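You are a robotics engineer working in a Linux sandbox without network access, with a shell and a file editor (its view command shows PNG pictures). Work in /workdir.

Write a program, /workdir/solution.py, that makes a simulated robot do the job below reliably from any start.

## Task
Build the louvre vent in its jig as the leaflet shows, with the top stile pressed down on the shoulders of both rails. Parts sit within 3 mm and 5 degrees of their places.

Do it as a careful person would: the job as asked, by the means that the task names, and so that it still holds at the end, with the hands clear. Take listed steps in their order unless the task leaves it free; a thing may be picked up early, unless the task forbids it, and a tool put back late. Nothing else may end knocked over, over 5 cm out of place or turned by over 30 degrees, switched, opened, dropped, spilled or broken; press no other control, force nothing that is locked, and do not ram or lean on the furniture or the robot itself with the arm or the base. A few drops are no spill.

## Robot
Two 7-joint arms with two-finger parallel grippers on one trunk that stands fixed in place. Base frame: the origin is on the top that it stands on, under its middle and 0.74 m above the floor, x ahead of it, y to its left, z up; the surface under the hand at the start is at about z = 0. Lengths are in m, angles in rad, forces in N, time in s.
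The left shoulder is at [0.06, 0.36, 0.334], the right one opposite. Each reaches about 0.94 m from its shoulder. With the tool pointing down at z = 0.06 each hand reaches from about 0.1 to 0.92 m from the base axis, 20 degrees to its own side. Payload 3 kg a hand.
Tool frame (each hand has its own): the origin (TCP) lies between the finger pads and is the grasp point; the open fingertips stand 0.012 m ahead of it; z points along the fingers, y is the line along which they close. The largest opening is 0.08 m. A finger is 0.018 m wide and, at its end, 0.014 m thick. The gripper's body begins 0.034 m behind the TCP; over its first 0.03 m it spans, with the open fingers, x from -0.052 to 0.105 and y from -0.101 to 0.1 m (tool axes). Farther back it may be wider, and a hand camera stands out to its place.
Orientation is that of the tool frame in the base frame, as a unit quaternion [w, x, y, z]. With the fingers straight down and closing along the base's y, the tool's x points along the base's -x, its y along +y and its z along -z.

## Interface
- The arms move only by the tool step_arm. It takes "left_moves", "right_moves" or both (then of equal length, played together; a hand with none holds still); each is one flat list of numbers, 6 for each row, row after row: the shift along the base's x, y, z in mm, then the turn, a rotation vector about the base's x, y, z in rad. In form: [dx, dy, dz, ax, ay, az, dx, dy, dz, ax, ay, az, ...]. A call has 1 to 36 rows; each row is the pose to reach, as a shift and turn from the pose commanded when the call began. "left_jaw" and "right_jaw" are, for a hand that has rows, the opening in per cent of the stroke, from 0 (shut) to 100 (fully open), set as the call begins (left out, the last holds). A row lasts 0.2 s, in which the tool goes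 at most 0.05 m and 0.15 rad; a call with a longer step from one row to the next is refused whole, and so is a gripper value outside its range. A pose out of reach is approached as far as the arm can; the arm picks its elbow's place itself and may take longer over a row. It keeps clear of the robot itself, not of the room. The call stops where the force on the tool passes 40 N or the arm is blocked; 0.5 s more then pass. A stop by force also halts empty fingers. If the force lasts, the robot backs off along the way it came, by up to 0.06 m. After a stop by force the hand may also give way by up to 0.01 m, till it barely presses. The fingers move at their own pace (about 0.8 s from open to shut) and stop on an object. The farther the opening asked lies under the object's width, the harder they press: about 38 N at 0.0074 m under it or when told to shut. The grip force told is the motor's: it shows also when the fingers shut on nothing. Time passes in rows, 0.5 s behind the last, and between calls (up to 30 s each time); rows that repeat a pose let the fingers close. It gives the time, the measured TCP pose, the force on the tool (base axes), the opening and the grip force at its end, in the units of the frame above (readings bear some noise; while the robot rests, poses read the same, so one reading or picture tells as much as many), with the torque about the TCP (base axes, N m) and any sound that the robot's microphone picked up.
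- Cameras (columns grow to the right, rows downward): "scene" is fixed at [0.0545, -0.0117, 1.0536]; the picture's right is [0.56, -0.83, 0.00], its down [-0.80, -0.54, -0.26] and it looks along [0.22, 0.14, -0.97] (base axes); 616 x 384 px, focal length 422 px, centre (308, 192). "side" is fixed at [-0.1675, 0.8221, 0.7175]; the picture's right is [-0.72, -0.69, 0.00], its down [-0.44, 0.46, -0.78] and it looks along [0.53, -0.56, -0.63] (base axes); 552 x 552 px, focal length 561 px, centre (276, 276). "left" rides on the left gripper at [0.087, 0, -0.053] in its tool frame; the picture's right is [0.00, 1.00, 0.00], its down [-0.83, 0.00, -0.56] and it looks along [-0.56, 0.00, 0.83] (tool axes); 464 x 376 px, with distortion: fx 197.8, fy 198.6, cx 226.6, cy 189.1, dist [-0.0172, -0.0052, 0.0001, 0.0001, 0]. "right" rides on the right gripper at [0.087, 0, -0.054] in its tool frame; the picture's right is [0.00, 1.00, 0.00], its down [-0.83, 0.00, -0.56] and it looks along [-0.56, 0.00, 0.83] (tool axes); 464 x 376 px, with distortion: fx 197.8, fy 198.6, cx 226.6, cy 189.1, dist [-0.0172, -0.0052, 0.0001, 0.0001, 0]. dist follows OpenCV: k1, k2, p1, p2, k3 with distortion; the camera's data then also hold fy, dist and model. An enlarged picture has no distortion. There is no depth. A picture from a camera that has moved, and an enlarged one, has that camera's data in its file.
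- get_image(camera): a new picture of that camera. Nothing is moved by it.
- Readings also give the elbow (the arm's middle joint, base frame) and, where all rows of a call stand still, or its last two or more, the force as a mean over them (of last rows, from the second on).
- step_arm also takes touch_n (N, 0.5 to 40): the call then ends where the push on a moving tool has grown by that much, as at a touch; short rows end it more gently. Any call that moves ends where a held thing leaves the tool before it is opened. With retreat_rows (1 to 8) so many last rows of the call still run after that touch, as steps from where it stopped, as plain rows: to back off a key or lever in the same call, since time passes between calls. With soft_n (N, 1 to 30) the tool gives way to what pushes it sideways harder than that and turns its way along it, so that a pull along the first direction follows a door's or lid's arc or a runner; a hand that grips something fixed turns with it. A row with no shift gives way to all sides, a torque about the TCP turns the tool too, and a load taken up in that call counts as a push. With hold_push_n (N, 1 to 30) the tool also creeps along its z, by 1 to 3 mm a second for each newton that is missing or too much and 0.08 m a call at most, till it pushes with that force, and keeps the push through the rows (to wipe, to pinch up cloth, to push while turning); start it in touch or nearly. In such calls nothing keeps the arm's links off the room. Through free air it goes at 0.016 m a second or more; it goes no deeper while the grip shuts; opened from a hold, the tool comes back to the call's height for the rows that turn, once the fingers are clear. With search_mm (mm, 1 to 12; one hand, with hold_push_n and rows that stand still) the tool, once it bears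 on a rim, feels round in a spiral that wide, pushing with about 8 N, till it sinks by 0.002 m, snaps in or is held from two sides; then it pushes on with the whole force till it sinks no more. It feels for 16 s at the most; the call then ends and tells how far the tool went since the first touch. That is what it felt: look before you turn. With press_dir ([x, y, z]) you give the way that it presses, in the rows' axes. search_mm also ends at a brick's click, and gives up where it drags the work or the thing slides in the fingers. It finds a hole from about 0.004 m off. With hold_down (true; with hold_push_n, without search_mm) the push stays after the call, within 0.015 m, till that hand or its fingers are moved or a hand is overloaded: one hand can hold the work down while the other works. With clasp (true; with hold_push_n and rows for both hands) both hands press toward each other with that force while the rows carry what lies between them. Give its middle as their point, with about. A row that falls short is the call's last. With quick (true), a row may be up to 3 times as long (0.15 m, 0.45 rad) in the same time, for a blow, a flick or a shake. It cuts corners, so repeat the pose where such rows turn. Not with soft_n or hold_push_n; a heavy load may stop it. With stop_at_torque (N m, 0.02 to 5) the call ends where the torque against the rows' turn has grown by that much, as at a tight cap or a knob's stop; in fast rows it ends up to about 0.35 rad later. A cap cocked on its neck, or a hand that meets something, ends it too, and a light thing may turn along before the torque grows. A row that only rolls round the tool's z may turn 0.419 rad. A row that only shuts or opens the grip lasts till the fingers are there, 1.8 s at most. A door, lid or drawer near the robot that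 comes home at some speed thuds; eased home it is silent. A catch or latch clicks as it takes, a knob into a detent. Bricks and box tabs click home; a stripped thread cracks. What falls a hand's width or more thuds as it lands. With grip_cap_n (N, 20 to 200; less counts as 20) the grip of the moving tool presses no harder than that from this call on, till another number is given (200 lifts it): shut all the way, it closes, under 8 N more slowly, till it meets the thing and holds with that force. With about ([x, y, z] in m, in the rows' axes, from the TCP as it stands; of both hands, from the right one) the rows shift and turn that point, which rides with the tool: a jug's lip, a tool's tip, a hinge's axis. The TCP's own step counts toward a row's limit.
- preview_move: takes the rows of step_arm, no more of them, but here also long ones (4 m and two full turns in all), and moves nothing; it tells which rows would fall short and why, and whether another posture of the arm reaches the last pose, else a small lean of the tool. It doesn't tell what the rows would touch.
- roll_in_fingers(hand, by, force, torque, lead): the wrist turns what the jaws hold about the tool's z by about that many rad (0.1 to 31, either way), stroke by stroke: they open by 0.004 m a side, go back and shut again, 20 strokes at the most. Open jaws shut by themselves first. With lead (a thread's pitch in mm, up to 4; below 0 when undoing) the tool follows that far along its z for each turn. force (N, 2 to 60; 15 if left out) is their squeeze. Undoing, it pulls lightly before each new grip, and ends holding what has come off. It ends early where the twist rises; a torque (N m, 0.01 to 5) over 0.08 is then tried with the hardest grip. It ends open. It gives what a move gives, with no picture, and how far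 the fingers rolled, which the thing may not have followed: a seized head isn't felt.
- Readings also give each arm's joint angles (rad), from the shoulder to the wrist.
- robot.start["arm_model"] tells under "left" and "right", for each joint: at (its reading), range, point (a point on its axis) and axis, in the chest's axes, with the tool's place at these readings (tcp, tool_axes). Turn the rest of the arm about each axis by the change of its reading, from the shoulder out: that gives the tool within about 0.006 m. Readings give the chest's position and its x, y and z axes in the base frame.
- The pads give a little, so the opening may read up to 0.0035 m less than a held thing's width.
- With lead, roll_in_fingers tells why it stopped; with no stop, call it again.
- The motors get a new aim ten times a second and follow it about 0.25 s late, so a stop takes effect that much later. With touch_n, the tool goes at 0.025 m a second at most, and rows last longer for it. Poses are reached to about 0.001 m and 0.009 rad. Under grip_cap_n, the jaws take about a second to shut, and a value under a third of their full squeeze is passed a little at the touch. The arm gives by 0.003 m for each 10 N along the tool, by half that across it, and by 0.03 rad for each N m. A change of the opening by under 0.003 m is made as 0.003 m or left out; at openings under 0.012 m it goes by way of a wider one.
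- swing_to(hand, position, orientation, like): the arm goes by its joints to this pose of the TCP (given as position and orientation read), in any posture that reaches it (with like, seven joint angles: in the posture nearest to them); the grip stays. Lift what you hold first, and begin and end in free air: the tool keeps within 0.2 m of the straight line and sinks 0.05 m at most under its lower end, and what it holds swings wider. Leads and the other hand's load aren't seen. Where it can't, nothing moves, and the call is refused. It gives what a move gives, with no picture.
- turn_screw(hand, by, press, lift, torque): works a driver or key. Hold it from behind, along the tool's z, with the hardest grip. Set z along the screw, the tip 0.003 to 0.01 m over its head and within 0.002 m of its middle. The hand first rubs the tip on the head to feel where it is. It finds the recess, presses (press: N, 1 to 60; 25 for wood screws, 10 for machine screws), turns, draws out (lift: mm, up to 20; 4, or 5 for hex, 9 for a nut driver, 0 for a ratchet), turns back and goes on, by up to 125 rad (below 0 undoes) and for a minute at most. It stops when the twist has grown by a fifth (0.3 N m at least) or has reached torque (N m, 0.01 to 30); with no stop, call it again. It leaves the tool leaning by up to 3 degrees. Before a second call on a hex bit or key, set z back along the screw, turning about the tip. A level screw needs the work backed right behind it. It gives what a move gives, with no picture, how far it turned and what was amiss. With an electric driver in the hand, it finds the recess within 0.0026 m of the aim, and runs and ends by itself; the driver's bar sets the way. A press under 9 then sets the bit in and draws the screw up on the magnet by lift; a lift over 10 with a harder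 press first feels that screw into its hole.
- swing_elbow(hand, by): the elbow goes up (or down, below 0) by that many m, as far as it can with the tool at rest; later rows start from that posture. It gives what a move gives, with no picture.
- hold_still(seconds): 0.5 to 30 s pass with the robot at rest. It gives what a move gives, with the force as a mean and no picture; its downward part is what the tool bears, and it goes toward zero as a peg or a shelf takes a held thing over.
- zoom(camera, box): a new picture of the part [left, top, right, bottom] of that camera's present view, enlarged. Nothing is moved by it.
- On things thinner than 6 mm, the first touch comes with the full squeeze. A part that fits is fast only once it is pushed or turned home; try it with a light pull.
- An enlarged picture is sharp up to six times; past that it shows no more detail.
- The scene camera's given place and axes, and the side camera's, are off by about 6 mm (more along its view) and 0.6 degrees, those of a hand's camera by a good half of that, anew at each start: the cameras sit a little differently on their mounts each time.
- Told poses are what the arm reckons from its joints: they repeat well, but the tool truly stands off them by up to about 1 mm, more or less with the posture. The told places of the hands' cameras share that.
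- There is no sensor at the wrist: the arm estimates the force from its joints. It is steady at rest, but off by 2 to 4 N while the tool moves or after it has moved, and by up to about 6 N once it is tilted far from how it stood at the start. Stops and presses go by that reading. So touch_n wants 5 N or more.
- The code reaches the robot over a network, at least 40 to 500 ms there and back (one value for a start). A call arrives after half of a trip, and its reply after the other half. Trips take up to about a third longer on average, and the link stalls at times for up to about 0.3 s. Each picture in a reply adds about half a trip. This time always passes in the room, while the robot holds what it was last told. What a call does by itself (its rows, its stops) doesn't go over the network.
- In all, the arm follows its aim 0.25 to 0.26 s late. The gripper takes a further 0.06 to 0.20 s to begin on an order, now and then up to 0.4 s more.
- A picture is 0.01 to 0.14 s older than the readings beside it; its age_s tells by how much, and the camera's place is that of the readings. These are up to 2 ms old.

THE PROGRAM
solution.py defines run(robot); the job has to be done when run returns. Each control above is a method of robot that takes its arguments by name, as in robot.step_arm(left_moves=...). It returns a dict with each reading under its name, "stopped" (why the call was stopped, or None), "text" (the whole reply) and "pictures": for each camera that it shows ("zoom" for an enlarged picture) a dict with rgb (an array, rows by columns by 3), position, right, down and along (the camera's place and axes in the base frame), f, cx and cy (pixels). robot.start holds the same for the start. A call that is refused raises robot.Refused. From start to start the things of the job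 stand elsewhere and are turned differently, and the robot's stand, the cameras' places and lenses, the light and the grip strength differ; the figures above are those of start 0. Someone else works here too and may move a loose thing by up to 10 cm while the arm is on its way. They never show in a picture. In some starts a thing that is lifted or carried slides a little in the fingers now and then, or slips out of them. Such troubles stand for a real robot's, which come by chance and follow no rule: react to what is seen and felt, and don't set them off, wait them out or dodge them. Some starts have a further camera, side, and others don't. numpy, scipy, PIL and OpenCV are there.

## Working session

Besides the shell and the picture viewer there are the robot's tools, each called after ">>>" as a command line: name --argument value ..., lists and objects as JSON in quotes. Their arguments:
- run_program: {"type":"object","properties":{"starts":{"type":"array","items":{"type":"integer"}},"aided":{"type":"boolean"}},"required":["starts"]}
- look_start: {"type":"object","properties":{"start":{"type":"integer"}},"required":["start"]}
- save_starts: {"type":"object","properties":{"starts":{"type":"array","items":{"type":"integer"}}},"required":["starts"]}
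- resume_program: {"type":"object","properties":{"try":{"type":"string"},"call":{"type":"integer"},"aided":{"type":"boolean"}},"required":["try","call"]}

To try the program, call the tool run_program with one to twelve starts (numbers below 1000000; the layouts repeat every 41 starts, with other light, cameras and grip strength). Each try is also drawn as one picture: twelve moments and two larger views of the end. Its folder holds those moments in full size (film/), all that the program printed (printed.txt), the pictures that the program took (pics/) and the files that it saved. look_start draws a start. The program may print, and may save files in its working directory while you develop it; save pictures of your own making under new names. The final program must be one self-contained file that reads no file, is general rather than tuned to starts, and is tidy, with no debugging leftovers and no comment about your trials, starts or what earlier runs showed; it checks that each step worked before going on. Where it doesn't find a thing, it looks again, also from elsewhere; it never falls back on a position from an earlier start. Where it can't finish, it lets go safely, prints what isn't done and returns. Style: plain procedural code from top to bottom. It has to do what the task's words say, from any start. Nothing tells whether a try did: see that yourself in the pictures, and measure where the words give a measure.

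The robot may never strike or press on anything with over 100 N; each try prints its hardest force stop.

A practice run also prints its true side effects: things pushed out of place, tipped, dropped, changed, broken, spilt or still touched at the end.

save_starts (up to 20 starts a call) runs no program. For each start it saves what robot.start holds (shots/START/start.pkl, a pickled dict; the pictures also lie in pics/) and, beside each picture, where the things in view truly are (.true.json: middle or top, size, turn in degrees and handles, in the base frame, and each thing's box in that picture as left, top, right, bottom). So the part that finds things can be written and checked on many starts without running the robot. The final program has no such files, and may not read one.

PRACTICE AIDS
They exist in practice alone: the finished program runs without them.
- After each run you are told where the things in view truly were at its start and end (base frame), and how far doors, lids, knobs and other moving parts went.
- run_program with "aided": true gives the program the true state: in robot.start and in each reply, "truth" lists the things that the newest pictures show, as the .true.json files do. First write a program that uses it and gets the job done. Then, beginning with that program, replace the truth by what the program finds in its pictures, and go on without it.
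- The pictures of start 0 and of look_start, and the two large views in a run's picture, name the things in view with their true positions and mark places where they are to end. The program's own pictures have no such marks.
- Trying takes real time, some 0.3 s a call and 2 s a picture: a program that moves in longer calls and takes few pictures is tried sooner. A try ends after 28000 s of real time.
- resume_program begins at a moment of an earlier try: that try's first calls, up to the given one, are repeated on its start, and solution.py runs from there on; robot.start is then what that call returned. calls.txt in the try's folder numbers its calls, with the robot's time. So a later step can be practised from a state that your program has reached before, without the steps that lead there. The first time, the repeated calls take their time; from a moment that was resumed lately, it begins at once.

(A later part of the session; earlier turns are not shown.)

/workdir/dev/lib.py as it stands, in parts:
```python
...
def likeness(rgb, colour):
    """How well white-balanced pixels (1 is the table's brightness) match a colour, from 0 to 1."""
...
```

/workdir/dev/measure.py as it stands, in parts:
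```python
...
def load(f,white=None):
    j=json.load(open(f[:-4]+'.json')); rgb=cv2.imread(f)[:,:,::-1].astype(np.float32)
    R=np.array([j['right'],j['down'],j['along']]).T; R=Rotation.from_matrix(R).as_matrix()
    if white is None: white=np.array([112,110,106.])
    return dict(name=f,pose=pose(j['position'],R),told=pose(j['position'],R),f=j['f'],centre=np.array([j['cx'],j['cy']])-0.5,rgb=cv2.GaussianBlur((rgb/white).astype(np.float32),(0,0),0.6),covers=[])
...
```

>>> run_program --starts '[0,5,8,9,16,20,27,31,38,12,21,33]' --aided true

```text
start 0: the program ran to its end; ended at 21 s after 16 calls; force stops 0; side effects: none; picture: runs/012_start0/film.png
truly, at the start (base frame, m): slotted stile middle [0.434, 0.126, 0.012], turned -99.0 degrees; slotted stile middle [0.51, 0.138, 0.012], turned -88.0 degrees; vent rail middle [0.287, 0.608, 0.017], turned -73.0 degrees; vent rail middle [0.278, 0.421, 0.017], turned -173.0 degrees; louvre slat middle [0.368, -0.096, 0.085], turned 0.0 degrees; louvre slat middle [0.368, -0.148, 0.085], turned 0.0 degrees; louvre slat middle [0.368, -0.204, 0.085], turned 0.0 degrees; louvre slat middle [0.452, -0.1, 0.085], turned 0.0 degrees; louvre slat middle [0.452, -0.148, 0.085], turned 0.0 degrees; louvre slat middle [0.452, -0.2, 0.085], turned 0.0 degrees; leaflet middle [0.661, 0.119, 0.133], turned -93.0 degrees
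truly, at the end (base frame, m): slotted stile middle [0.434, 0.126, 0.012], turned -99.0 degrees; slotted stile middle [0.51, 0.138, 0.012], turned -88.0 degrees; vent rail middle [0.287, 0.608, 0.017], turned -73.0 degrees; vent rail middle [0.278, 0.421, 0.017], turned -173.0 degrees; louvre slat middle [0.368, -0.096, 0.085], turned 0.0 degrees; louvre slat middle [0.368, -0.148, 0.085], turned 0.0 degrees; louvre slat middle [0.368, -0.204, 0.085], turned 0.0 degrees; louvre slat middle [0.452, -0.1, 0.085], turned 0.0 degrees; louvre slat middle [0.452, -0.148, 0.085], turned 0.0 degrees; louvre slat middle [0.452, -0.2, 0.085], turned 0.0 degrees
left [0.10834053] [0.43 0.19 0.43] [ 0.21 -0.35  0.15  2.15  0.12  1.54  0.33] 5.2
left [0.13730864] [0.28 0.11 0.43] [ 0.45 -0.41  0.14  2.23  0.38  1.83  0.57] 6.5
left [0.20345015] [0.37 0.5  0.43] [-0.09 -0.4  -0.2   2.17 -0.19  1.8  -0.26] 8.3
right [0.15688627] [ 0.43 -0.09  0.43] [ 0.63 -0.2  -0.05  2.02  0.11  1.51  0.57] 12.8
right [0.17518519] [ 0.28 -0.01  0.43] [ 0.26 -0.24  0.48  2.05  0.49  1.77  0.68] 15.5
right [0.19659473] [ 0.37 -0.4   0.43] [ 0.12 -0.46 -0.18  2.23 -0.09  1.83 -0.02] 18.4

start 5: the program ran to its end; ended at 19 s after 16 calls; force stops 0; side effects: none; picture: runs/012_start5/film.png
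truly, at the start (base frame, m): slotted stile middle [0.413, -0.023, 0.012], turned -87.0 degrees; slotted stile middle [0.511, -0.084, 0.012], turned -90.0 degrees; vent rail middle [0.234, 0.327, 0.017], turned 169.0 degrees; vent rail middle [0.363, 0.19, 0.019], turned -102.0 degrees; louvre slat middle [0.368, -0.246, 0.085], turned 0.0 degrees; louvre slat middle [0.368, -0.298, 0.085], turned 0.0 degrees; louvre slat middle [0.368, -0.354, 0.085], turned 0.0 degrees; louvre slat middle [0.452, -0.25, 0.085], turned 0.0 degrees; louvre slat middle [0.452, -0.298, 0.085], turned 0.0 degrees; louvre slat middle [0.452, -0.35, 0.085], turned 0.0 degrees; leaflet middle [0.652, 0.002, 0.133], turned -91.0 degrees
truly, at the end (base frame, m): slotted stile middle [0.413, -0.023, 0.012], turned -87.0 degrees; slotted stile middle [0.511, -0.084, 0.012], turned -90.0 degrees; vent rail middle [0.234, 0.327, 0.017], turned 169.0 degrees; vent rail middle [0.363, 0.19, 0.019], turned -102.0 degrees; louvre slat middle [0.368, -0.246, 0.085], turned 0.0 degrees; louvre slat middle [0.368, -0.298, 0.085], turned 0.0 degrees; louvre slat middle [0.368, -0.354, 0.085], turned 0.0 degrees; louvre slat middle [0.452, -0.25, 0.085], turned 0.0 degrees; louvre slat middle [0.452, -0.298, 0.085], turned 0.0 degrees; louvre slat middle [0.452, -0.35, 0.085], turned 0.0 degrees
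left [0.12190434] [0.43 0.19 0.43] [ 0.21 -0.35  0.15  2.15  0.12  1.54  0.33] 4.5
left [0.13708995] [0.28 0.11 0.43] [ 0.45 -0.41  0.14  2.23  0.38  1.83  0.57] 6.1
left [0.20387579] [0.37 0.5  0.43] [-0.09 -0.4  -0.2   2.17 -0.19  1.8  -0.26] 7.4
right [0.15656983] [ 0.43 -0.09  0.43] [ 0.64 -0.2  -0.06  2.02  0.11  1.51  0.57] 11.2
right [0.17532383] [ 0.28 -0.01  0.43] [ 0.26 -0.24  0.47  2.05  0.49  1.77  0.68] 13.8
right [0.19659479] [ 0.37 -0.4   0.43] [ 0.13 -0.46 -0.18  2.22 -0.09  1.83 -0.02] 16.4

start 8: the program ran to its end; ended at 22 s after 16 calls; force stops 0; side effects: none; picture: runs/012_start8/film.png
truly, at the start (base frame, m): slotted stile middle [0.366, 0.172, 0.012], turned -81.0 degrees; slotted stile middle [0.452, 0.167, 0.012], turned -93.0 degrees; vent rail middle [0.209, 0.169, 0.017], turned 4.0 degrees; vent rail middle [0.208, 0.363, 0.017], turned -155.0 degrees; louvre slat middle [0.318, -0.096, 0.085], turned 0.0 degrees; louvre slat middle [0.318, -0.148, 0.085], turned 0.0 degrees; louvre slat middle [0.318, -0.204, 0.085], turned 0.0 degrees; louvre slat middle [0.402, -0.1, 0.085], turned 0.0 degrees; louvre slat middle [0.402, -0.148, 0.085], turned 0.0 degrees; louvre slat middle [0.402, -0.2, 0.085], turned 0.0 degrees; leaflet middle [0.608, 0.111, 0.133], turned -86.0 degrees
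truly, at the end (base frame, m): slotted stile middle [0.366, 0.172, 0.012], turned -81.0 degrees; slotted stile middle [0.452, 0.167, 0.012], turned -93.0 degrees; vent rail middle [0.209, 0.169, 0.017], turned 4.0 degrees; vent rail middle [0.208, 0.363, 0.017], turned -155.0 degrees; louvre slat middle [0.318, -0.096, 0.085], turned 0.0 degrees; louvre slat middle [0.318, -0.148, 0.085], turned 0.0 degrees; louvre slat middle [0.318, -0.204, 0.085], turned 0.0 degrees; louvre slat middle [0.402, -0.1, 0.085], turned 0.0 degrees; louvre slat middle [0.402, -0.148, 0.085], turned 0.0 degrees; louvre slat middle [0.402, -0.2, 0.085], turned 0.0 degrees
left [0.11046535] [0.43 0.19 0.43] [ 0.21 -0.35  0.15  2.15  0.12  1.54  0.33] 5.1
left [0.13752155] [0.28 0.11 0.43] [ 0.45 -0.41  0.14  2.23  0.38  1.83  0.57] 6.7
left [0.20415949] [0.37 0.5  0.43] [-0.09 -0.4  -0.2   2.17 -0.19  1.8  -0.26] 8.9
right [0.15547091] [ 0.43 -0.09  0.43] [ 0.63 -0.2  -0.05  2.01  0.11  1.51  0.57] 14.1
right [0.17519692] [ 0.28 -0.01  0.43] [ 0.26 -0.24  0.48  2.05  0.49  1.77  0.68] 16.2
right [0.19804473] [ 0.37 -0.4   0.43] [ 0.12 -0.46 -0.18  2.22 -0.09  1.83 -0.02] 18.8

start 9: the program ran to its end; ended at 22 s after 16 calls; force stops 0; side effects: none; picture: runs/012_start9/film.png
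truly, at the start (base frame, m): slotted stile middle [0.443, 0.007, 0.012], turned -90.0 degrees; slotted stile middle [0.505, -0.005, 0.012], turned -89.0 degrees; vent rail middle [0.208, 0.216, 0.017], turned -172.0 degrees; vent rail middle [0.628, 0.321, 0.017], turned 17.0 degrees; louvre slat middle [0.368, -0.246, 0.085], turned 0.0 degrees; louvre slat middle [0.368, -0.298, 0.085], turned 0.0 degrees; louvre slat middle [0.368, -0.354, 0.085], turned 0.0 degrees; louvre slat middle [0.452, -0.25, 0.085], turned 0.0 degrees; louvre slat middle [0.452, -0.298, 0.085], turned 0.0 degrees; louvre slat middle [0.452, -0.35, 0.085], turned 0.0 degrees; leaflet middle [0.645, -0.118, 0.133], turned -89.0 degrees
truly, at the end (base frame, m): slotted stile middle [0.443, 0.007, 0.012], turned -90.0 degrees; slotted stile middle [0.505, -0.005, 0.012], turned -89.0 degrees; vent rail middle [0.208, 0.216, 0.017], turned -172.0 degrees; vent rail middle [0.628, 0.321, 0.017], turned 17.0 degrees; louvre slat middle [0.368, -0.246, 0.085], turned 0.0 degrees; louvre slat middle [0.368, -0.298, 0.085], turned 0.0 degrees; louvre slat middle [0.368, -0.354, 0.085], turned 0.0 degrees; louvre slat middle [0.452, -0.25, 0.085], turned 0.0 degrees; louvre slat middle [0.452, -0.298, 0.085], turned 0.0 degrees; louvre slat middle [0.452, -0.35, 0.085], turned 0.0 degrees
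left [0.14264208] [0.43 0.19 0.43] [ 0.21 -0.35  0.15  2.15  0.12  1.54  0.33] 4.8
left [0.13730557] [0.28 0.11 0.43] [ 0.45 -0.41  0.15  2.23  0.38  1.83  0.57] 6.9
left [0.20391581] [0.37 0.5  0.43] [-0.09 -0.4  -0.2   2.17 -0.19  1.8  -0.26] 8.8
right [0.15590671] [ 0.43 -0.09  0.43] [ 0.63 -0.2  -0.05  2.01  0.11  1.51  0.57] 13.6
right [0.17575892] [ 0.28 -0.01  0.43] [ 0.26 -0.24  0.48  2.05  0.49  1.77  0.68] 16.5
right [0.19666509] [ 0.37 -0.4   0.43] [ 0.12 -0.46 -0.18  2.22 -0.09  1.83 -0.02] 18.8

start 16: the program ran to its end; ended at 19 s after 16 calls; force stops 0; side effects: none; picture: runs/012_start16/film.png
truly, at the start (base frame, m): slotted stile middle [0.21, 0.088, 0.012], turned -90.0 degrees; slotted stile middle [0.304, 0.08, 0.012], turned -105.0 degrees; vent rail middle [0.29, 0.272, 0.017], turned -108.0 degrees; vent rail middle [0.326, 0.39, 0.017], turned 52.0 degrees; louvre slat middle [0.168, -0.146, 0.085], turned 0.0 degrees; louvre slat middle [0.168, -0.198, 0.085], turned 0.0 degrees; louvre slat middle [0.168, -0.254, 0.085], turned 0.0 degrees; louvre slat middle [0.252, -0.15, 0.085], turned 0.0 degrees; louvre slat middle [0.252, -0.198, 0.085], turned 0.0 degrees; louvre slat middle [0.252, -0.25, 0.085], turned 0.0 degrees; leaflet middle [0.484, 0.1, 0.133], turned -90.0 degrees
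truly, at the end (base frame, m): slotted stile middle [0.21, 0.088, 0.012], turned -90.0 degrees; slotted stile middle [0.304, 0.08, 0.012], turned -105.0 degrees; vent rail middle [0.29, 0.272, 0.017], turned -108.0 degrees; vent rail middle [0.326, 0.39, 0.017], turned 52.0 degrees; louvre slat middle [0.168, -0.146, 0.085], turned 0.0 degrees; louvre slat middle [0.168, -0.198, 0.085], turned 0.0 degrees; louvre slat middle [0.168, -0.254, 0.085], turned 0.0 degrees; louvre slat middle [0.252, -0.15, 0.085], turned 0.0 degrees; louvre slat middle [0.252, -0.198, 0.085], turned 0.0 degrees; louvre slat middle [0.252, -0.25, 0.085], turned 0.0 degrees
left [0.10995298] [0.43 0.19 0.43] [ 0.21 -0.35  0.15  2.15  0.12  1.54  0.33] 4.7
left [0.13747931] [0.28 0.11 0.43] [ 0.45 -0.41  0.14  2.23  0.38  1.83  0.57] 5.9
left [0.20460851] [0.37 0.5  0.43] [-0.09 -0.4  -0.2   2.17 -0.19  1.8  -0.26] 7.3
right [0.15585565] [ 0.43 -0.09  0.43] [ 0.64 -0.2  -0.06  2.01  0.11  1.51  0.57] 11.8
right [0.17578333] [ 0.28 -0.01  0.43] [ 0.26 -0.24  0.48  2.05  0.49  1.77  0.68] 14.4
right [0.19842472] [ 0.37 -0.4   0.43] [ 0.12 -0.46 -0.18  2.22 -0.09  1.83 -0.02] 16.3

start 20: the program ran to its end; ended at 21 s after 16 calls; force stops 0; side effects: none; picture: runs/012_start20/film.png
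truly, at the start (base frame, m): slotted stile middle [0.416, 0.021, 0.012], turned -77.0 degrees; slotted stile middle [0.525, 0.025, 0.012], turned 100.0 degrees; vent rail middle [0.282, 0.276, 0.017], turned 22.0 degrees; vent rail middle [0.452, 0.141, 0.017], turned 25.0 degrees; louvre slat middle [0.368, -0.246, 0.085], turned 0.0 degrees; louvre slat middle [0.368, -0.298, 0.085], turned 0.0 degrees; louvre slat middle [0.368, -0.354, 0.085], turned 0.0 degrees; louvre slat middle [0.452, -0.25, 0.085], turned 0.0 degrees; louvre slat middle [0.452, -0.298, 0.085], turned 0.0 degrees; louvre slat middle [0.452, -0.35, 0.085], turned 0.0 degrees; leaflet middle [0.684, 0.0, 0.133], turned -90.0 degrees
truly, at the end (base frame, m): slotted stile middle [0.416, 0.021, 0.012], turned -77.0 degrees; slotted stile middle [0.525, 0.025, 0.012], turned 100.0 degrees; vent rail middle [0.282, 0.276, 0.017], turned 22.0 degrees; vent rail middle [0.452, 0.141, 0.017], turned 25.0 degrees; louvre slat middle [0.368, -0.246, 0.085], turned 0.0 degrees; louvre slat middle [0.368, -0.298, 0.085], turned 0.0 degrees; louvre slat middle [0.368, -0.354, 0.085], turned 0.0 degrees; louvre slat middle [0.452, -0.25, 0.085], turned 0.0 degrees; louvre slat middle [0.452, -0.298, 0.085], turned 0.0 degrees; louvre slat middle [0.452, -0.35, 0.085], turned 0.0 degrees
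left [0.11655714] [0.43 0.19 0.43] [ 0.21 -0.35  0.15  2.15  0.12  1.54  0.33] 4.2
left [0.13742751] [0.28 0.11 0.43] [ 0.45 -0.41  0.14  2.23  0.38  1.82  0.57] 5.8
left [0.20317704] [0.37 0.5  0.43] [-0.09 -0.4  -0.2   2.17 -0.19  1.8  -0.26] 7.4
right [0.15636734] [ 0.43 -0.09  0.43] [ 0.64 -0.2  -0.06  2.02  0.11  1.5   0.57] 11.8
right [0.17584503] [ 0.28 -0.01  0.43] [ 0.26 -0.24  0.47  2.05  0.49  1.77  0.68] 14.6
right [0.19689251] [ 0.37 -0.4   0.43] [ 0.13 -0.46 -0.18  2.22 -0.09  1.83 -0.02] 17.4

start 27: the program ran to its end; ended at 19 s after 16 calls; force stops 0; side effects: none; picture: runs/012_start27/film.png
truly, at the start (base frame, m): slotted stile middle [0.256, 0.057, 0.012], turned -93.0 degrees; slotted stile middle [0.34, 0.047, 0.012], turned -91.0 degrees; vent rail middle [0.37, 0.275, 0.017], turned 121.0 degrees; vent rail middle [0.029, 0.09, 0.017], turned -100.0 degrees; louvre slat middle [0.218, -0.246, 0.085], turned 0.0 degrees; louvre slat middle [0.218, -0.298, 0.085], turned 0.0 degrees; louvre slat middle [0.218, -0.354, 0.085], turned 0.0 degrees; louvre slat middle [0.302, -0.25, 0.085], turned 0.0 degrees; louvre slat middle [0.302, -0.298, 0.085], turned 0.0 degrees; louvre slat middle [0.302, -0.35, 0.085], turned 0.0 degrees; leaflet middle [0.513, -0.017, 0.133], turned -91.0 degrees
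truly, at the end (base frame, m): slotted stile middle [0.256, 0.057, 0.012], turned -93.0 degrees; slotted stile middle [0.34, 0.047, 0.012], turned -91.0 degrees; vent rail middle [0.37, 0.275, 0.017], turned 121.0 degrees; vent rail middle [0.029, 0.09, 0.017], turned -100.0 degrees; louvre slat middle [0.218, -0.246, 0.085], turned 0.0 degrees; louvre slat middle [0.218, -0.298, 0.085], turned 0.0 degrees; louvre slat middle [0.218, -0.354, 0.085], turned 0.0 degrees; louvre slat middle [0.302, -0.25, 0.085], turned 0.0 degrees; louvre slat middle [0.302, -0.298, 0.085], turned 0.0 degrees; louvre slat middle [0.302, -0.35, 0.085], turned 0.0 degrees
left [0.16210003] [0.43 0.19 0.43] [ 0.21 -0.35  0.15  2.15  0.12  1.54  0.33] 4.3
left [0.13756489] [0.28 0.11 0.43] [ 0.45 -0.41  0.14  2.23  0.38  1.83  0.57] 6.5
left [0.20443228] [0.37 0.5  0.43] [-0.08 -0.4  -0.2   2.17 -0.19  1.8  -0.26] 8.1
right [0.15517643] [ 0.43 -0.09  0.43] [ 0.63 -0.2  -0.05  2.02  0.11  1.51  0.57] 11.8
right [0.1759149] [ 0.28 -0.01  0.43] [ 0.26 -0.24  0.48  2.05  0.49  1.77  0.68] 14.4
right [0.19741912] [ 0.37 -0.4   0.43] [ 0.12 -0.46 -0.18  2.22 -0.09  1.83 -0.02] 16.9

start 31: the program ran to its end; ended at 21 s after 16 calls; force stops 0; side effects: none; picture: runs/012_start31/film.png
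truly, at the start (base frame, m): slotted stile middle [0.275, -0.062, 0.012], turned -89.0 degrees; slotted stile middle [0.356, -0.04, 0.012], turned -88.0 degrees; vent rail middle [0.256, 0.427, 0.017], turned 57.0 degrees; vent rail middle [0.314, 0.311, 0.037], turned -92.0 degrees; louvre slat middle [0.218, -0.246, 0.085], turned 0.0 degrees; louvre slat middle [0.218, -0.298, 0.085], turned 0.0 degrees; louvre slat middle [0.218, -0.354, 0.085], turned 0.0 degrees; louvre slat middle [0.302, -0.25, 0.085], turned 0.0 degrees; louvre slat middle [0.302, -0.298, 0.085], turned 0.0 degrees; louvre slat middle [0.302, -0.35, 0.085], turned 0.0 degrees; leaflet middle [0.525, -0.009, 0.133], turned -91.0 degrees
truly, at the end (base frame, m): slotted stile middle [0.275, -0.062, 0.012], turned -89.0 degrees; slotted stile middle [0.356, -0.04, 0.012], turned -88.0 degrees; vent rail middle [0.256, 0.427, 0.017], turned 57.0 degrees; vent rail middle [0.314, 0.311, 0.037], turned -92.0 degrees; louvre slat middle [0.218, -0.246, 0.085], turned 0.0 degrees; louvre slat middle [0.218, -0.298, 0.085], turned 0.0 degrees; louvre slat middle [0.218, -0.354, 0.085], turned 0.0 degrees; louvre slat middle [0.302, -0.25, 0.085], turned 0.0 degrees; louvre slat middle [0.302, -0.298, 0.085], turned 0.0 degrees; louvre slat middle [0.302, -0.35, 0.085], turned 0.0 degrees
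left [0.11782225] [0.43 0.19 0.43] [ 0.21 -0.35  0.15  2.15  0.12  1.54  0.33] 4.3
left [0.13748885] [0.28 0.11 0.43] [ 0.45 -0.41  0.14  2.23  0.38  1.83  0.57] 6.0
left [0.20432962] [0.37 0.5  0.43] [-0.09 -0.4  -0.2   2.17 -0.19  1.8  -0.26] 8.0
right [0.15591331] [ 0.43 -0.09  0.43] [ 0.64 -0.2  -0.05  2.01  0.11  1.51  0.57] 12.7
right [0.17791163] [ 0.28 -0.01  0.43] [ 0.26 -0.24  0.48  2.05  0.49  1.77  0.68] 15.5
right [0.19690188] [ 0.37 -0.4   0.43] [ 0.12 -0.46 -0.18  2.22 -0.09  1.83 -0.02] 18.6

start 38: the program ran to its end; ended at 22 s after 16 calls; force stops 0; side effects: none; picture: runs/012_start38/film.png
truly, at the start (base frame, m): slotted stile middle [0.338, 0.131, 0.012], turned -87.0 degrees; slotted stile middle [0.407, 0.172, 0.012], turned -85.0 degrees; vent rail middle [0.424, 0.376, 0.017], turned 23.0 degrees; vent rail middle [0.19, 0.446, 0.018], turned 2.0 degrees; louvre slat middle [0.268, -0.096, 0.085], turned 0.0 degrees; louvre slat middle [0.268, -0.148, 0.085], turned 0.0 degrees; louvre slat middle [0.268, -0.204, 0.085], turned 0.0 degrees; louvre slat middle [0.352, -0.1, 0.085], turned 0.0 degrees; louvre slat middle [0.352, -0.148, 0.085], turned 0.0 degrees; louvre slat middle [0.352, -0.2, 0.085], turned 0.0 degrees; leaflet middle [0.584, 0.15, 0.133], turned -90.0 degrees
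truly, at the end (base frame, m): slotted stile middle [0.338, 0.131, 0.012], turned -87.0 degrees; slotted stile middle [0.407, 0.172, 0.012], turned -85.0 degrees; vent rail middle [0.424, 0.376, 0.017], turned 23.0 degrees; vent rail middle [0.19, 0.446, 0.018], turned 2.0 degrees; louvre slat middle [0.268, -0.096, 0.085], turned 0.0 degrees; louvre slat middle [0.268, -0.148, 0.085], turned 0.0 degrees; louvre slat middle [0.268, -0.204, 0.085], turned 0.0 degrees; louvre slat middle [0.352, -0.1, 0.085], turned 0.0 degrees; louvre slat middle [0.352, -0.148, 0.085], turned 0.0 degrees; louvre slat middle [0.352, -0.2, 0.085], turned 0.0 degrees
left [0.12990161] [0.43 0.19 0.43] [ 0.67 -0.35 -0.24  2.15  0.01  1.53  0.45] 4.9
left [0.14434613] [0.28 0.11 0.43] [ 0.45 -0.41  0.14  2.23  0.38  1.83  0.57] 6.3
left [0.20462856] [0.37 0.5  0.43] [-0.09 -0.4  -0.2   2.17 -0.19  1.8  -0.26] 8.4
right [0.15560721] [ 0.43 -0.09  0.43] [ 0.63 -0.2  -0.05  2.02  0.11  1.51  0.57] 13.2
right [0.17619922] [ 0.28 -0.01  0.43] [ 0.26 -0.24  0.48  2.05  0.49  1.77  0.68] 15.3
right [0.19649812] [ 0.37 -0.4   0.43] [ 0.12 -0.46 -0.18  2.22 -0.09  1.83 -0.02] 17.6

start 12: the program ran to its end; ended at 25 s after 16 calls; force stops 0; side effects: none; picture: runs/012_start12/film.png
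truly, at the start (base frame, m): slotted stile middle [0.283, 0.009, 0.012], turned -99.0 degrees; slotted stile middle [0.368, 0.05, 0.012], turned -87.0 degrees; vent rail middle [0.219, 0.424, 0.017], turned 139.0 degrees; vent rail middle [0.413, 0.329, 0.017], turned 16.0 degrees; louvre slat middle [0.218, -0.196, 0.085], turned 0.0 degrees; louvre slat middle [0.218, -0.248, 0.085], turned 0.0 degrees; louvre slat middle [0.218, -0.304, 0.085], turned 0.0 degrees; louvre slat middle [0.302, -0.2, 0.085], turned 0.0 degrees; louvre slat middle [0.302, -0.248, 0.085], turned 0.0 degrees; louvre slat middle [0.302, -0.3, 0.085], turned 0.0 degrees; leaflet middle [0.511, -0.018, 0.133], turned -91.0 degrees
truly, at the end (base frame, m): slotted stile middle [0.283, 0.009, 0.012], turned -99.0 degrees; slotted stile middle [0.368, 0.05, 0.012], turned -87.0 degrees; vent rail middle [0.219, 0.424, 0.017], turned 139.0 degrees; vent rail middle [0.413, 0.329, 0.017], turned 16.0 degrees; louvre slat middle [0.218, -0.196, 0.085], turned 0.0 degrees; louvre slat middle [0.218, -0.248, 0.085], turned 0.0 degrees; louvre slat middle [0.218, -0.304, 0.085], turned 0.0 degrees; louvre slat middle [0.302, -0.2, 0.085], turned 0.0 degrees; louvre slat middle [0.302, -0.248, 0.085], turned 0.0 degrees; louvre slat middle [0.302, -0.3, 0.085], turned 0.0 degrees
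left [0.10996576] [0.43 0.19 0.43] [ 0.21 -0.35  0.15  2.15  0.12  1.54  0.33] 5.3
left [0.13760445] [0.28 0.11 0.43] [ 0.45 -0.41  0.14  2.23  0.38  1.83  0.57] 6.9
left [0.20390896] [0.37 0.5  0.43] [-0.09 -0.4  -0.2   2.17 -0.19  1.8  -0.26] 9.3
right [0.15586621] [ 0.43 -0.09  0.43] [ 0.63 -0.2  -0.05  2.01  0.11  1.51  0.57] 14.8
right [0.17579947] [ 0.28 -0.01  0.43] [ 0.26 -0.24  0.48  2.05  0.49  1.77  0.68] 17.7
right [0.19757462] [ 0.37 -0.4   0.43] [ 0.12 -0.46 -0.18  2.22 -0.09  1.83 -0.02] 21.1

start 21: the program ran to its end; ended at 23 s after 16 calls; force stops 0; side effects: none; picture: runs/012_start21/film.png
truly, at the start (base frame, m): slotted stile middle [0.382, -0.003, 0.012], turned -83.0 degrees; slotted stile middle [0.477, -0.06, 0.012], turned 95.0 degrees; vent rail middle [0.476, 0.27, 0.017], turned -135.0 degrees; vent rail middle [0.202, 0.377, 0.017], turned 180.0 degrees; louvre slat middle [0.318, -0.196, 0.085], turned 0.0 degrees; louvre slat middle [0.318, -0.248, 0.085], turned 0.0 degrees; louvre slat middle [0.318, -0.304, 0.085], turned 0.0 degrees; louvre slat middle [0.402, -0.2, 0.085], turned 0.0 degrees; louvre slat middle [0.402, -0.248, 0.085], turned 0.0 degrees; louvre slat middle [0.402, -0.3, 0.085], turned 0.0 degrees; leaflet middle [0.634, 0.05, 0.133], turned -90.0 degrees
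truly, at the end (base frame, m): slotted stile middle [0.382, -0.003, 0.012], turned -83.0 degrees; slotted stile middle [0.477, -0.06, 0.012], turned 95.0 degrees; vent rail middle [0.476, 0.27, 0.017], turned -135.0 degrees; vent rail middle [0.202, 0.377, 0.017], turned 180.0 degrees; louvre slat middle [0.318, -0.196, 0.085], turned 0.0 degrees; louvre slat middle [0.318, -0.248, 0.085], turned 0.0 degrees; louvre slat middle [0.318, -0.304, 0.085], turned 0.0 degrees; louvre slat middle [0.402, -0.2, 0.085], turned 0.0 degrees; louvre slat middle [0.402, -0.248, 0.085], turned 0.0 degrees; louvre slat middle [0.402, -0.3, 0.085], turned 0.0 degrees
left [0.11797464] [0.43 0.19 0.43] [ 0.21 -0.35  0.15  2.15  0.12  1.54  0.33] 4.7
left [0.13726245] [0.28 0.11 0.43] [ 0.45 -0.41  0.14  2.23  0.38  1.83  0.57] 6.4
left [0.20402244] [0.37 0.5  0.43] [-0.09 -0.4  -0.2   2.17 -0.19  1.8  -0.26] 8.4
right [0.15623954] [ 0.43 -0.09  0.43] [ 0.64 -0.2  -0.06  2.02  0.11  1.51  0.57] 13.5
right [0.17578834] [ 0.28 -0.01  0.43] [ 0.27 -0.24  0.47  2.05  0.49  1.77  0.68] 16.4
right [0.19702417] [ 0.37 -0.4   0.43] [ 0.13 -0.46 -0.18  2.22 -0.09  1.83 -0.02] 18.8

start 33: the program ran to its end; ended at 24 s after 16 calls; force stops 0; side effects: none; picture: runs/012_start33/film.png
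truly, at the start (base frame, m): slotted stile middle [0.415, 0.045, 0.012], turned -83.0 degrees; slotted stile middle [0.508, 0.139, 0.012], turned -95.0 degrees; vent rail middle [0.602, 0.4, 0.017], turned -16.0 degrees; vent rail middle [0.349, 0.343, 0.017], turned 15.0 degrees; louvre slat middle [0.368, -0.146, 0.085], turned 0.0 degrees; louvre slat middle [0.368, -0.198, 0.085], turned 0.0 degrees; louvre slat middle [0.368, -0.254, 0.085], turned 0.0 degrees; louvre slat middle [0.452, -0.15, 0.085], turned 0.0 degrees; louvre slat middle [0.452, -0.198, 0.085], turned 0.0 degrees; louvre slat middle [0.452, -0.25, 0.085], turned 0.0 degrees; leaflet middle [0.676, 0.036, 0.133], turned -87.0 degrees
truly, at the end (base frame, m): slotted stile middle [0.415, 0.045, 0.012], turned -83.0 degrees; slotted stile middle [0.508, 0.139, 0.012], turned -95.0 degrees; vent rail middle [0.602, 0.4, 0.017], turned -16.0 degrees; vent rail middle [0.349, 0.343, 0.017], turned 15.0 degrees; louvre slat middle [0.368, -0.146, 0.085], turned 0.0 degrees; louvre slat middle [0.368, -0.198, 0.085], turned 0.0 degrees; louvre slat middle [0.368, -0.254, 0.085], turned 0.0 degrees; louvre slat middle [0.452, -0.15, 0.085], turned 0.0 degrees; louvre slat middle [0.452, -0.198, 0.085], turned 0.0 degrees; louvre slat middle [0.452, -0.25, 0.085], turned 0.0 degrees
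left [0.11044386] [0.43 0.19 0.43] [ 0.21 -0.35  0.15  2.15  0.12  1.54  0.33] 5.2
left [0.13759541] [0.28 0.11 0.43] [ 0.45 -0.41  0.14  2.23  0.38  1.83  0.57] 6.7
left [0.20316902] [0.37 0.5  0.43] [-0.09 -0.4  -0.2   2.17 -0.19  1.8  -0.26] 8.7
right [0.15553324] [ 0.43 -0.09  0.43] [ 0.63 -0.2  -0.05  2.02  0.11  1.51  0.57] 14.3
right [0.17563264] [ 0.28 -0.01  0.43] [ 0.26 -0.24  0.48  2.05  0.49  1.77  0.68] 17.2
right [0.1972239] [ 0.37 -0.4   0.43] [ 0.12 -0.46 -0.18  2.23 -0.09  1.83 -0.02] 20.4
```

```bash
cd /workdir && ls runs/012_start0 runs/012_start0/pics | head -40 && cat > dev/t_views.py <<'E'
import sys,pickle,numpy as np,cv2
rows=[]
for s in sys.argv[1:]:
    V=pickle.load(open(f'/workdir/runs/012_start{s}/views.pkl','rb'))
    ims=[np.clip(v['rgb']*150,0,255).astype(np.uint8)[...,::-1] for v in V]
    print([i.shape for i in ims],[np.round(v['white']) for v in V][::3],V[0]['f'])
    rows+= [np.hstack(ims[:3]),np.hstack(ims[3:])]
cv2.imwrite('/workdir/view/g.png',np.vstack(rows))
E
python3 dev/t_views.py 0 27
```

```text
runs/012_start0:
calls.txt
film
film.png
pics
printed.txt
solution.py
views.pkl

runs/012_start0/pics:
000_left.json
000_left.png
000_right.json
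000_right.png
000_scene.json
000_scene.png
000_side.json
000_side.png
006_zoom.json
006_zoom.png
008_zoom.json
008_zoom.png
011_zoom.json
011_zoom.png
014_zoom.json
014_zoom.png
017_zoom.json
017_zoom.png
019_zoom.json
019_zoom.png
[(380, 464, 3), (380, 464, 3), (380, 464, 3), (380, 464, 3), (380, 464, 3), (380, 464, 3)] [array([129., 129., 128.], dtype=float32), array([125., 122., 123.], dtype=float32)] 180.8
[(380, 464, 3), (380, 464, 3), (380, 464, 3), (380, 464, 3), (380, 464, 3), (380, 464, 3)] [array([114., 106., 102.], dtype=float32), array([123., 126., 126.], dtype=float32)] 180.8
```

View /workdir/view/g.png

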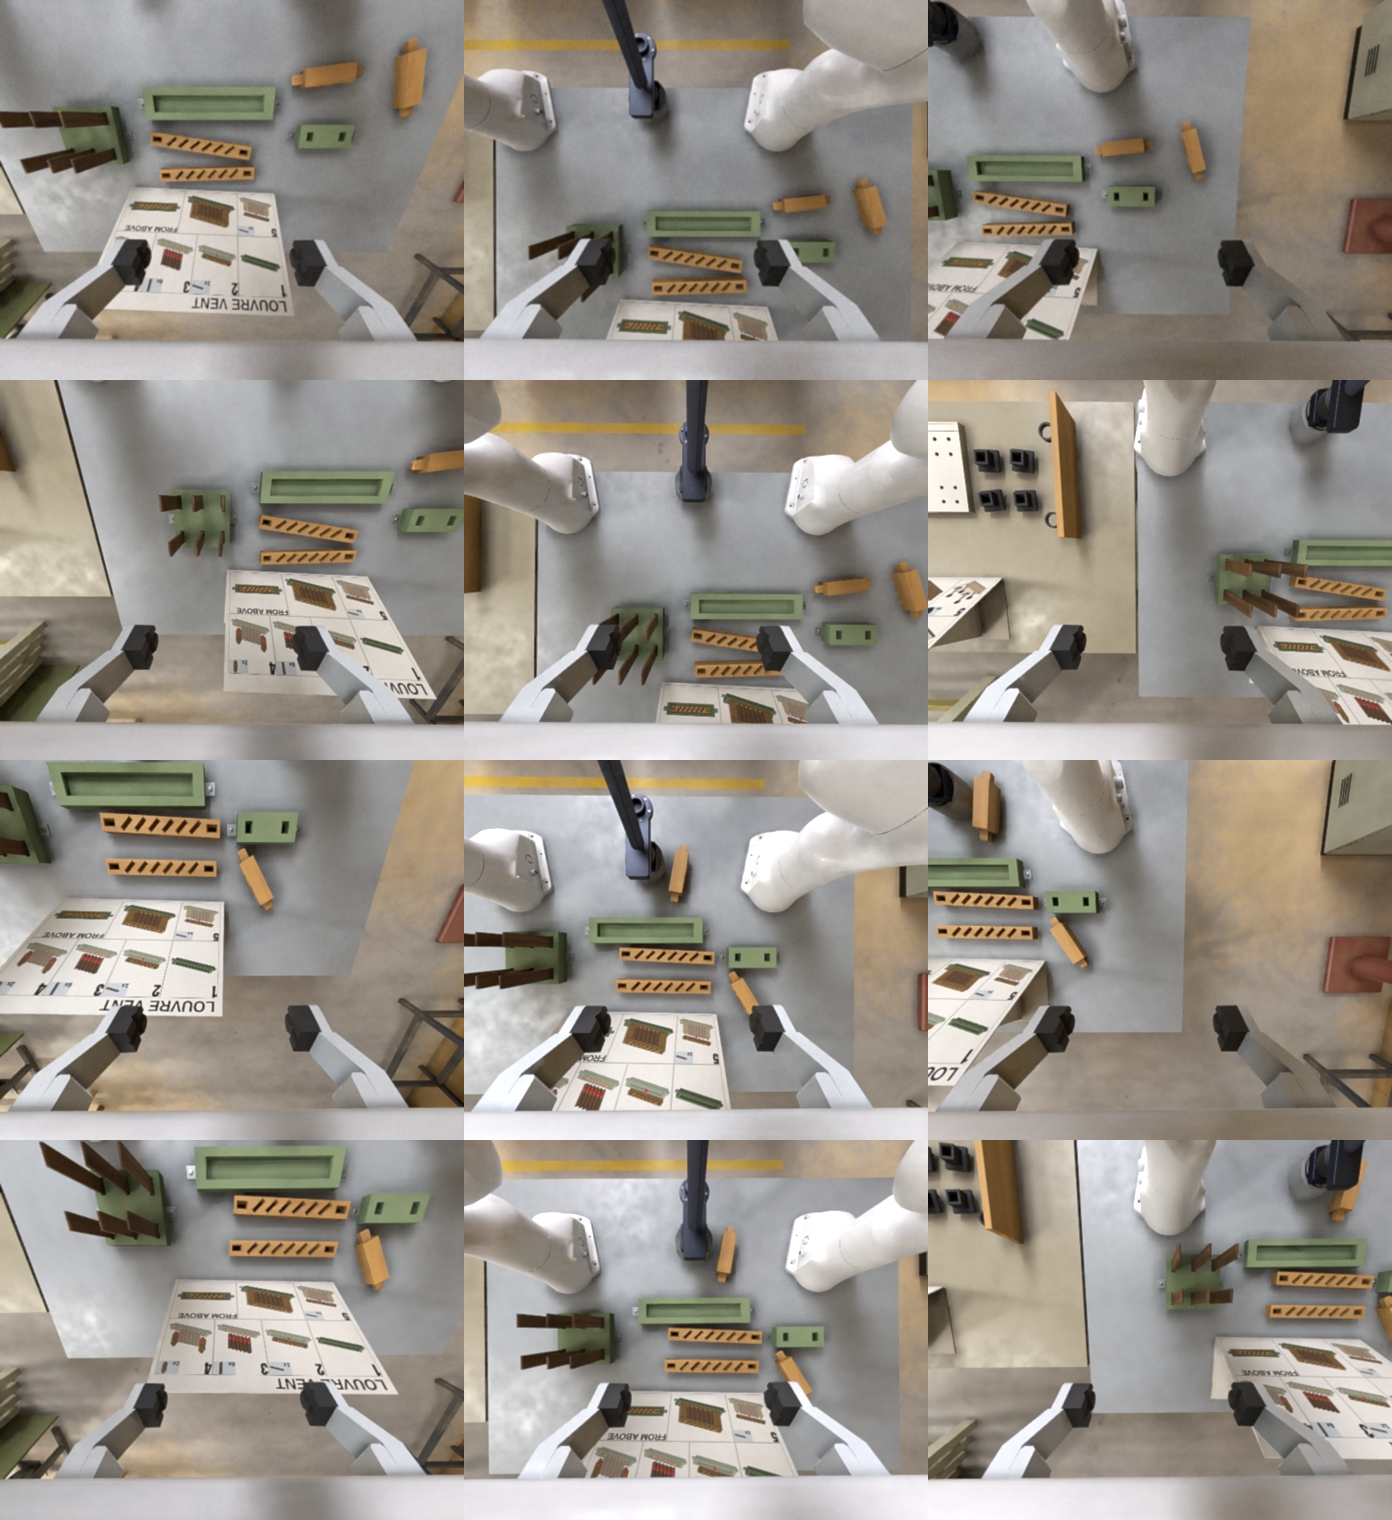

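```bash
cd /workdir && cat > dev/t_like.py <<'E'
import sys,pickle
from lib import *
rows=[]
for s in sys.argv[1:]:
    V=pickle.load(open(f'/workdir/runs/012_start{s}/views.pkl','rb'))
    r=[]
    for v in (V[0],V[4]):
        rgb=v['rgb']
        a=np.dstack([likeness(rgb,'slat'),likeness(rgb,'green'),likeness(rgb,'wood')])
        g=cv2.morphologyEx(rgb[...,2],cv2.MORPH_CLOSE,np.ones((7,7)))
        r+=[np.clip(rgb*150,0,255).astype(np.uint8)[...,::-1],(a*255).astype(np.uint8)]
    rows.append(cv2.resize(np.hstack(r),None,fx=.75,fy=.75,interpolation=cv2.INTER_AREA))
cv2.imwrite('/workdir/view/g.png',np.vstack(rows))
E
cd dev && python3 t_like.py 5 8 9 16 20 31
```

```text
(no output)
```

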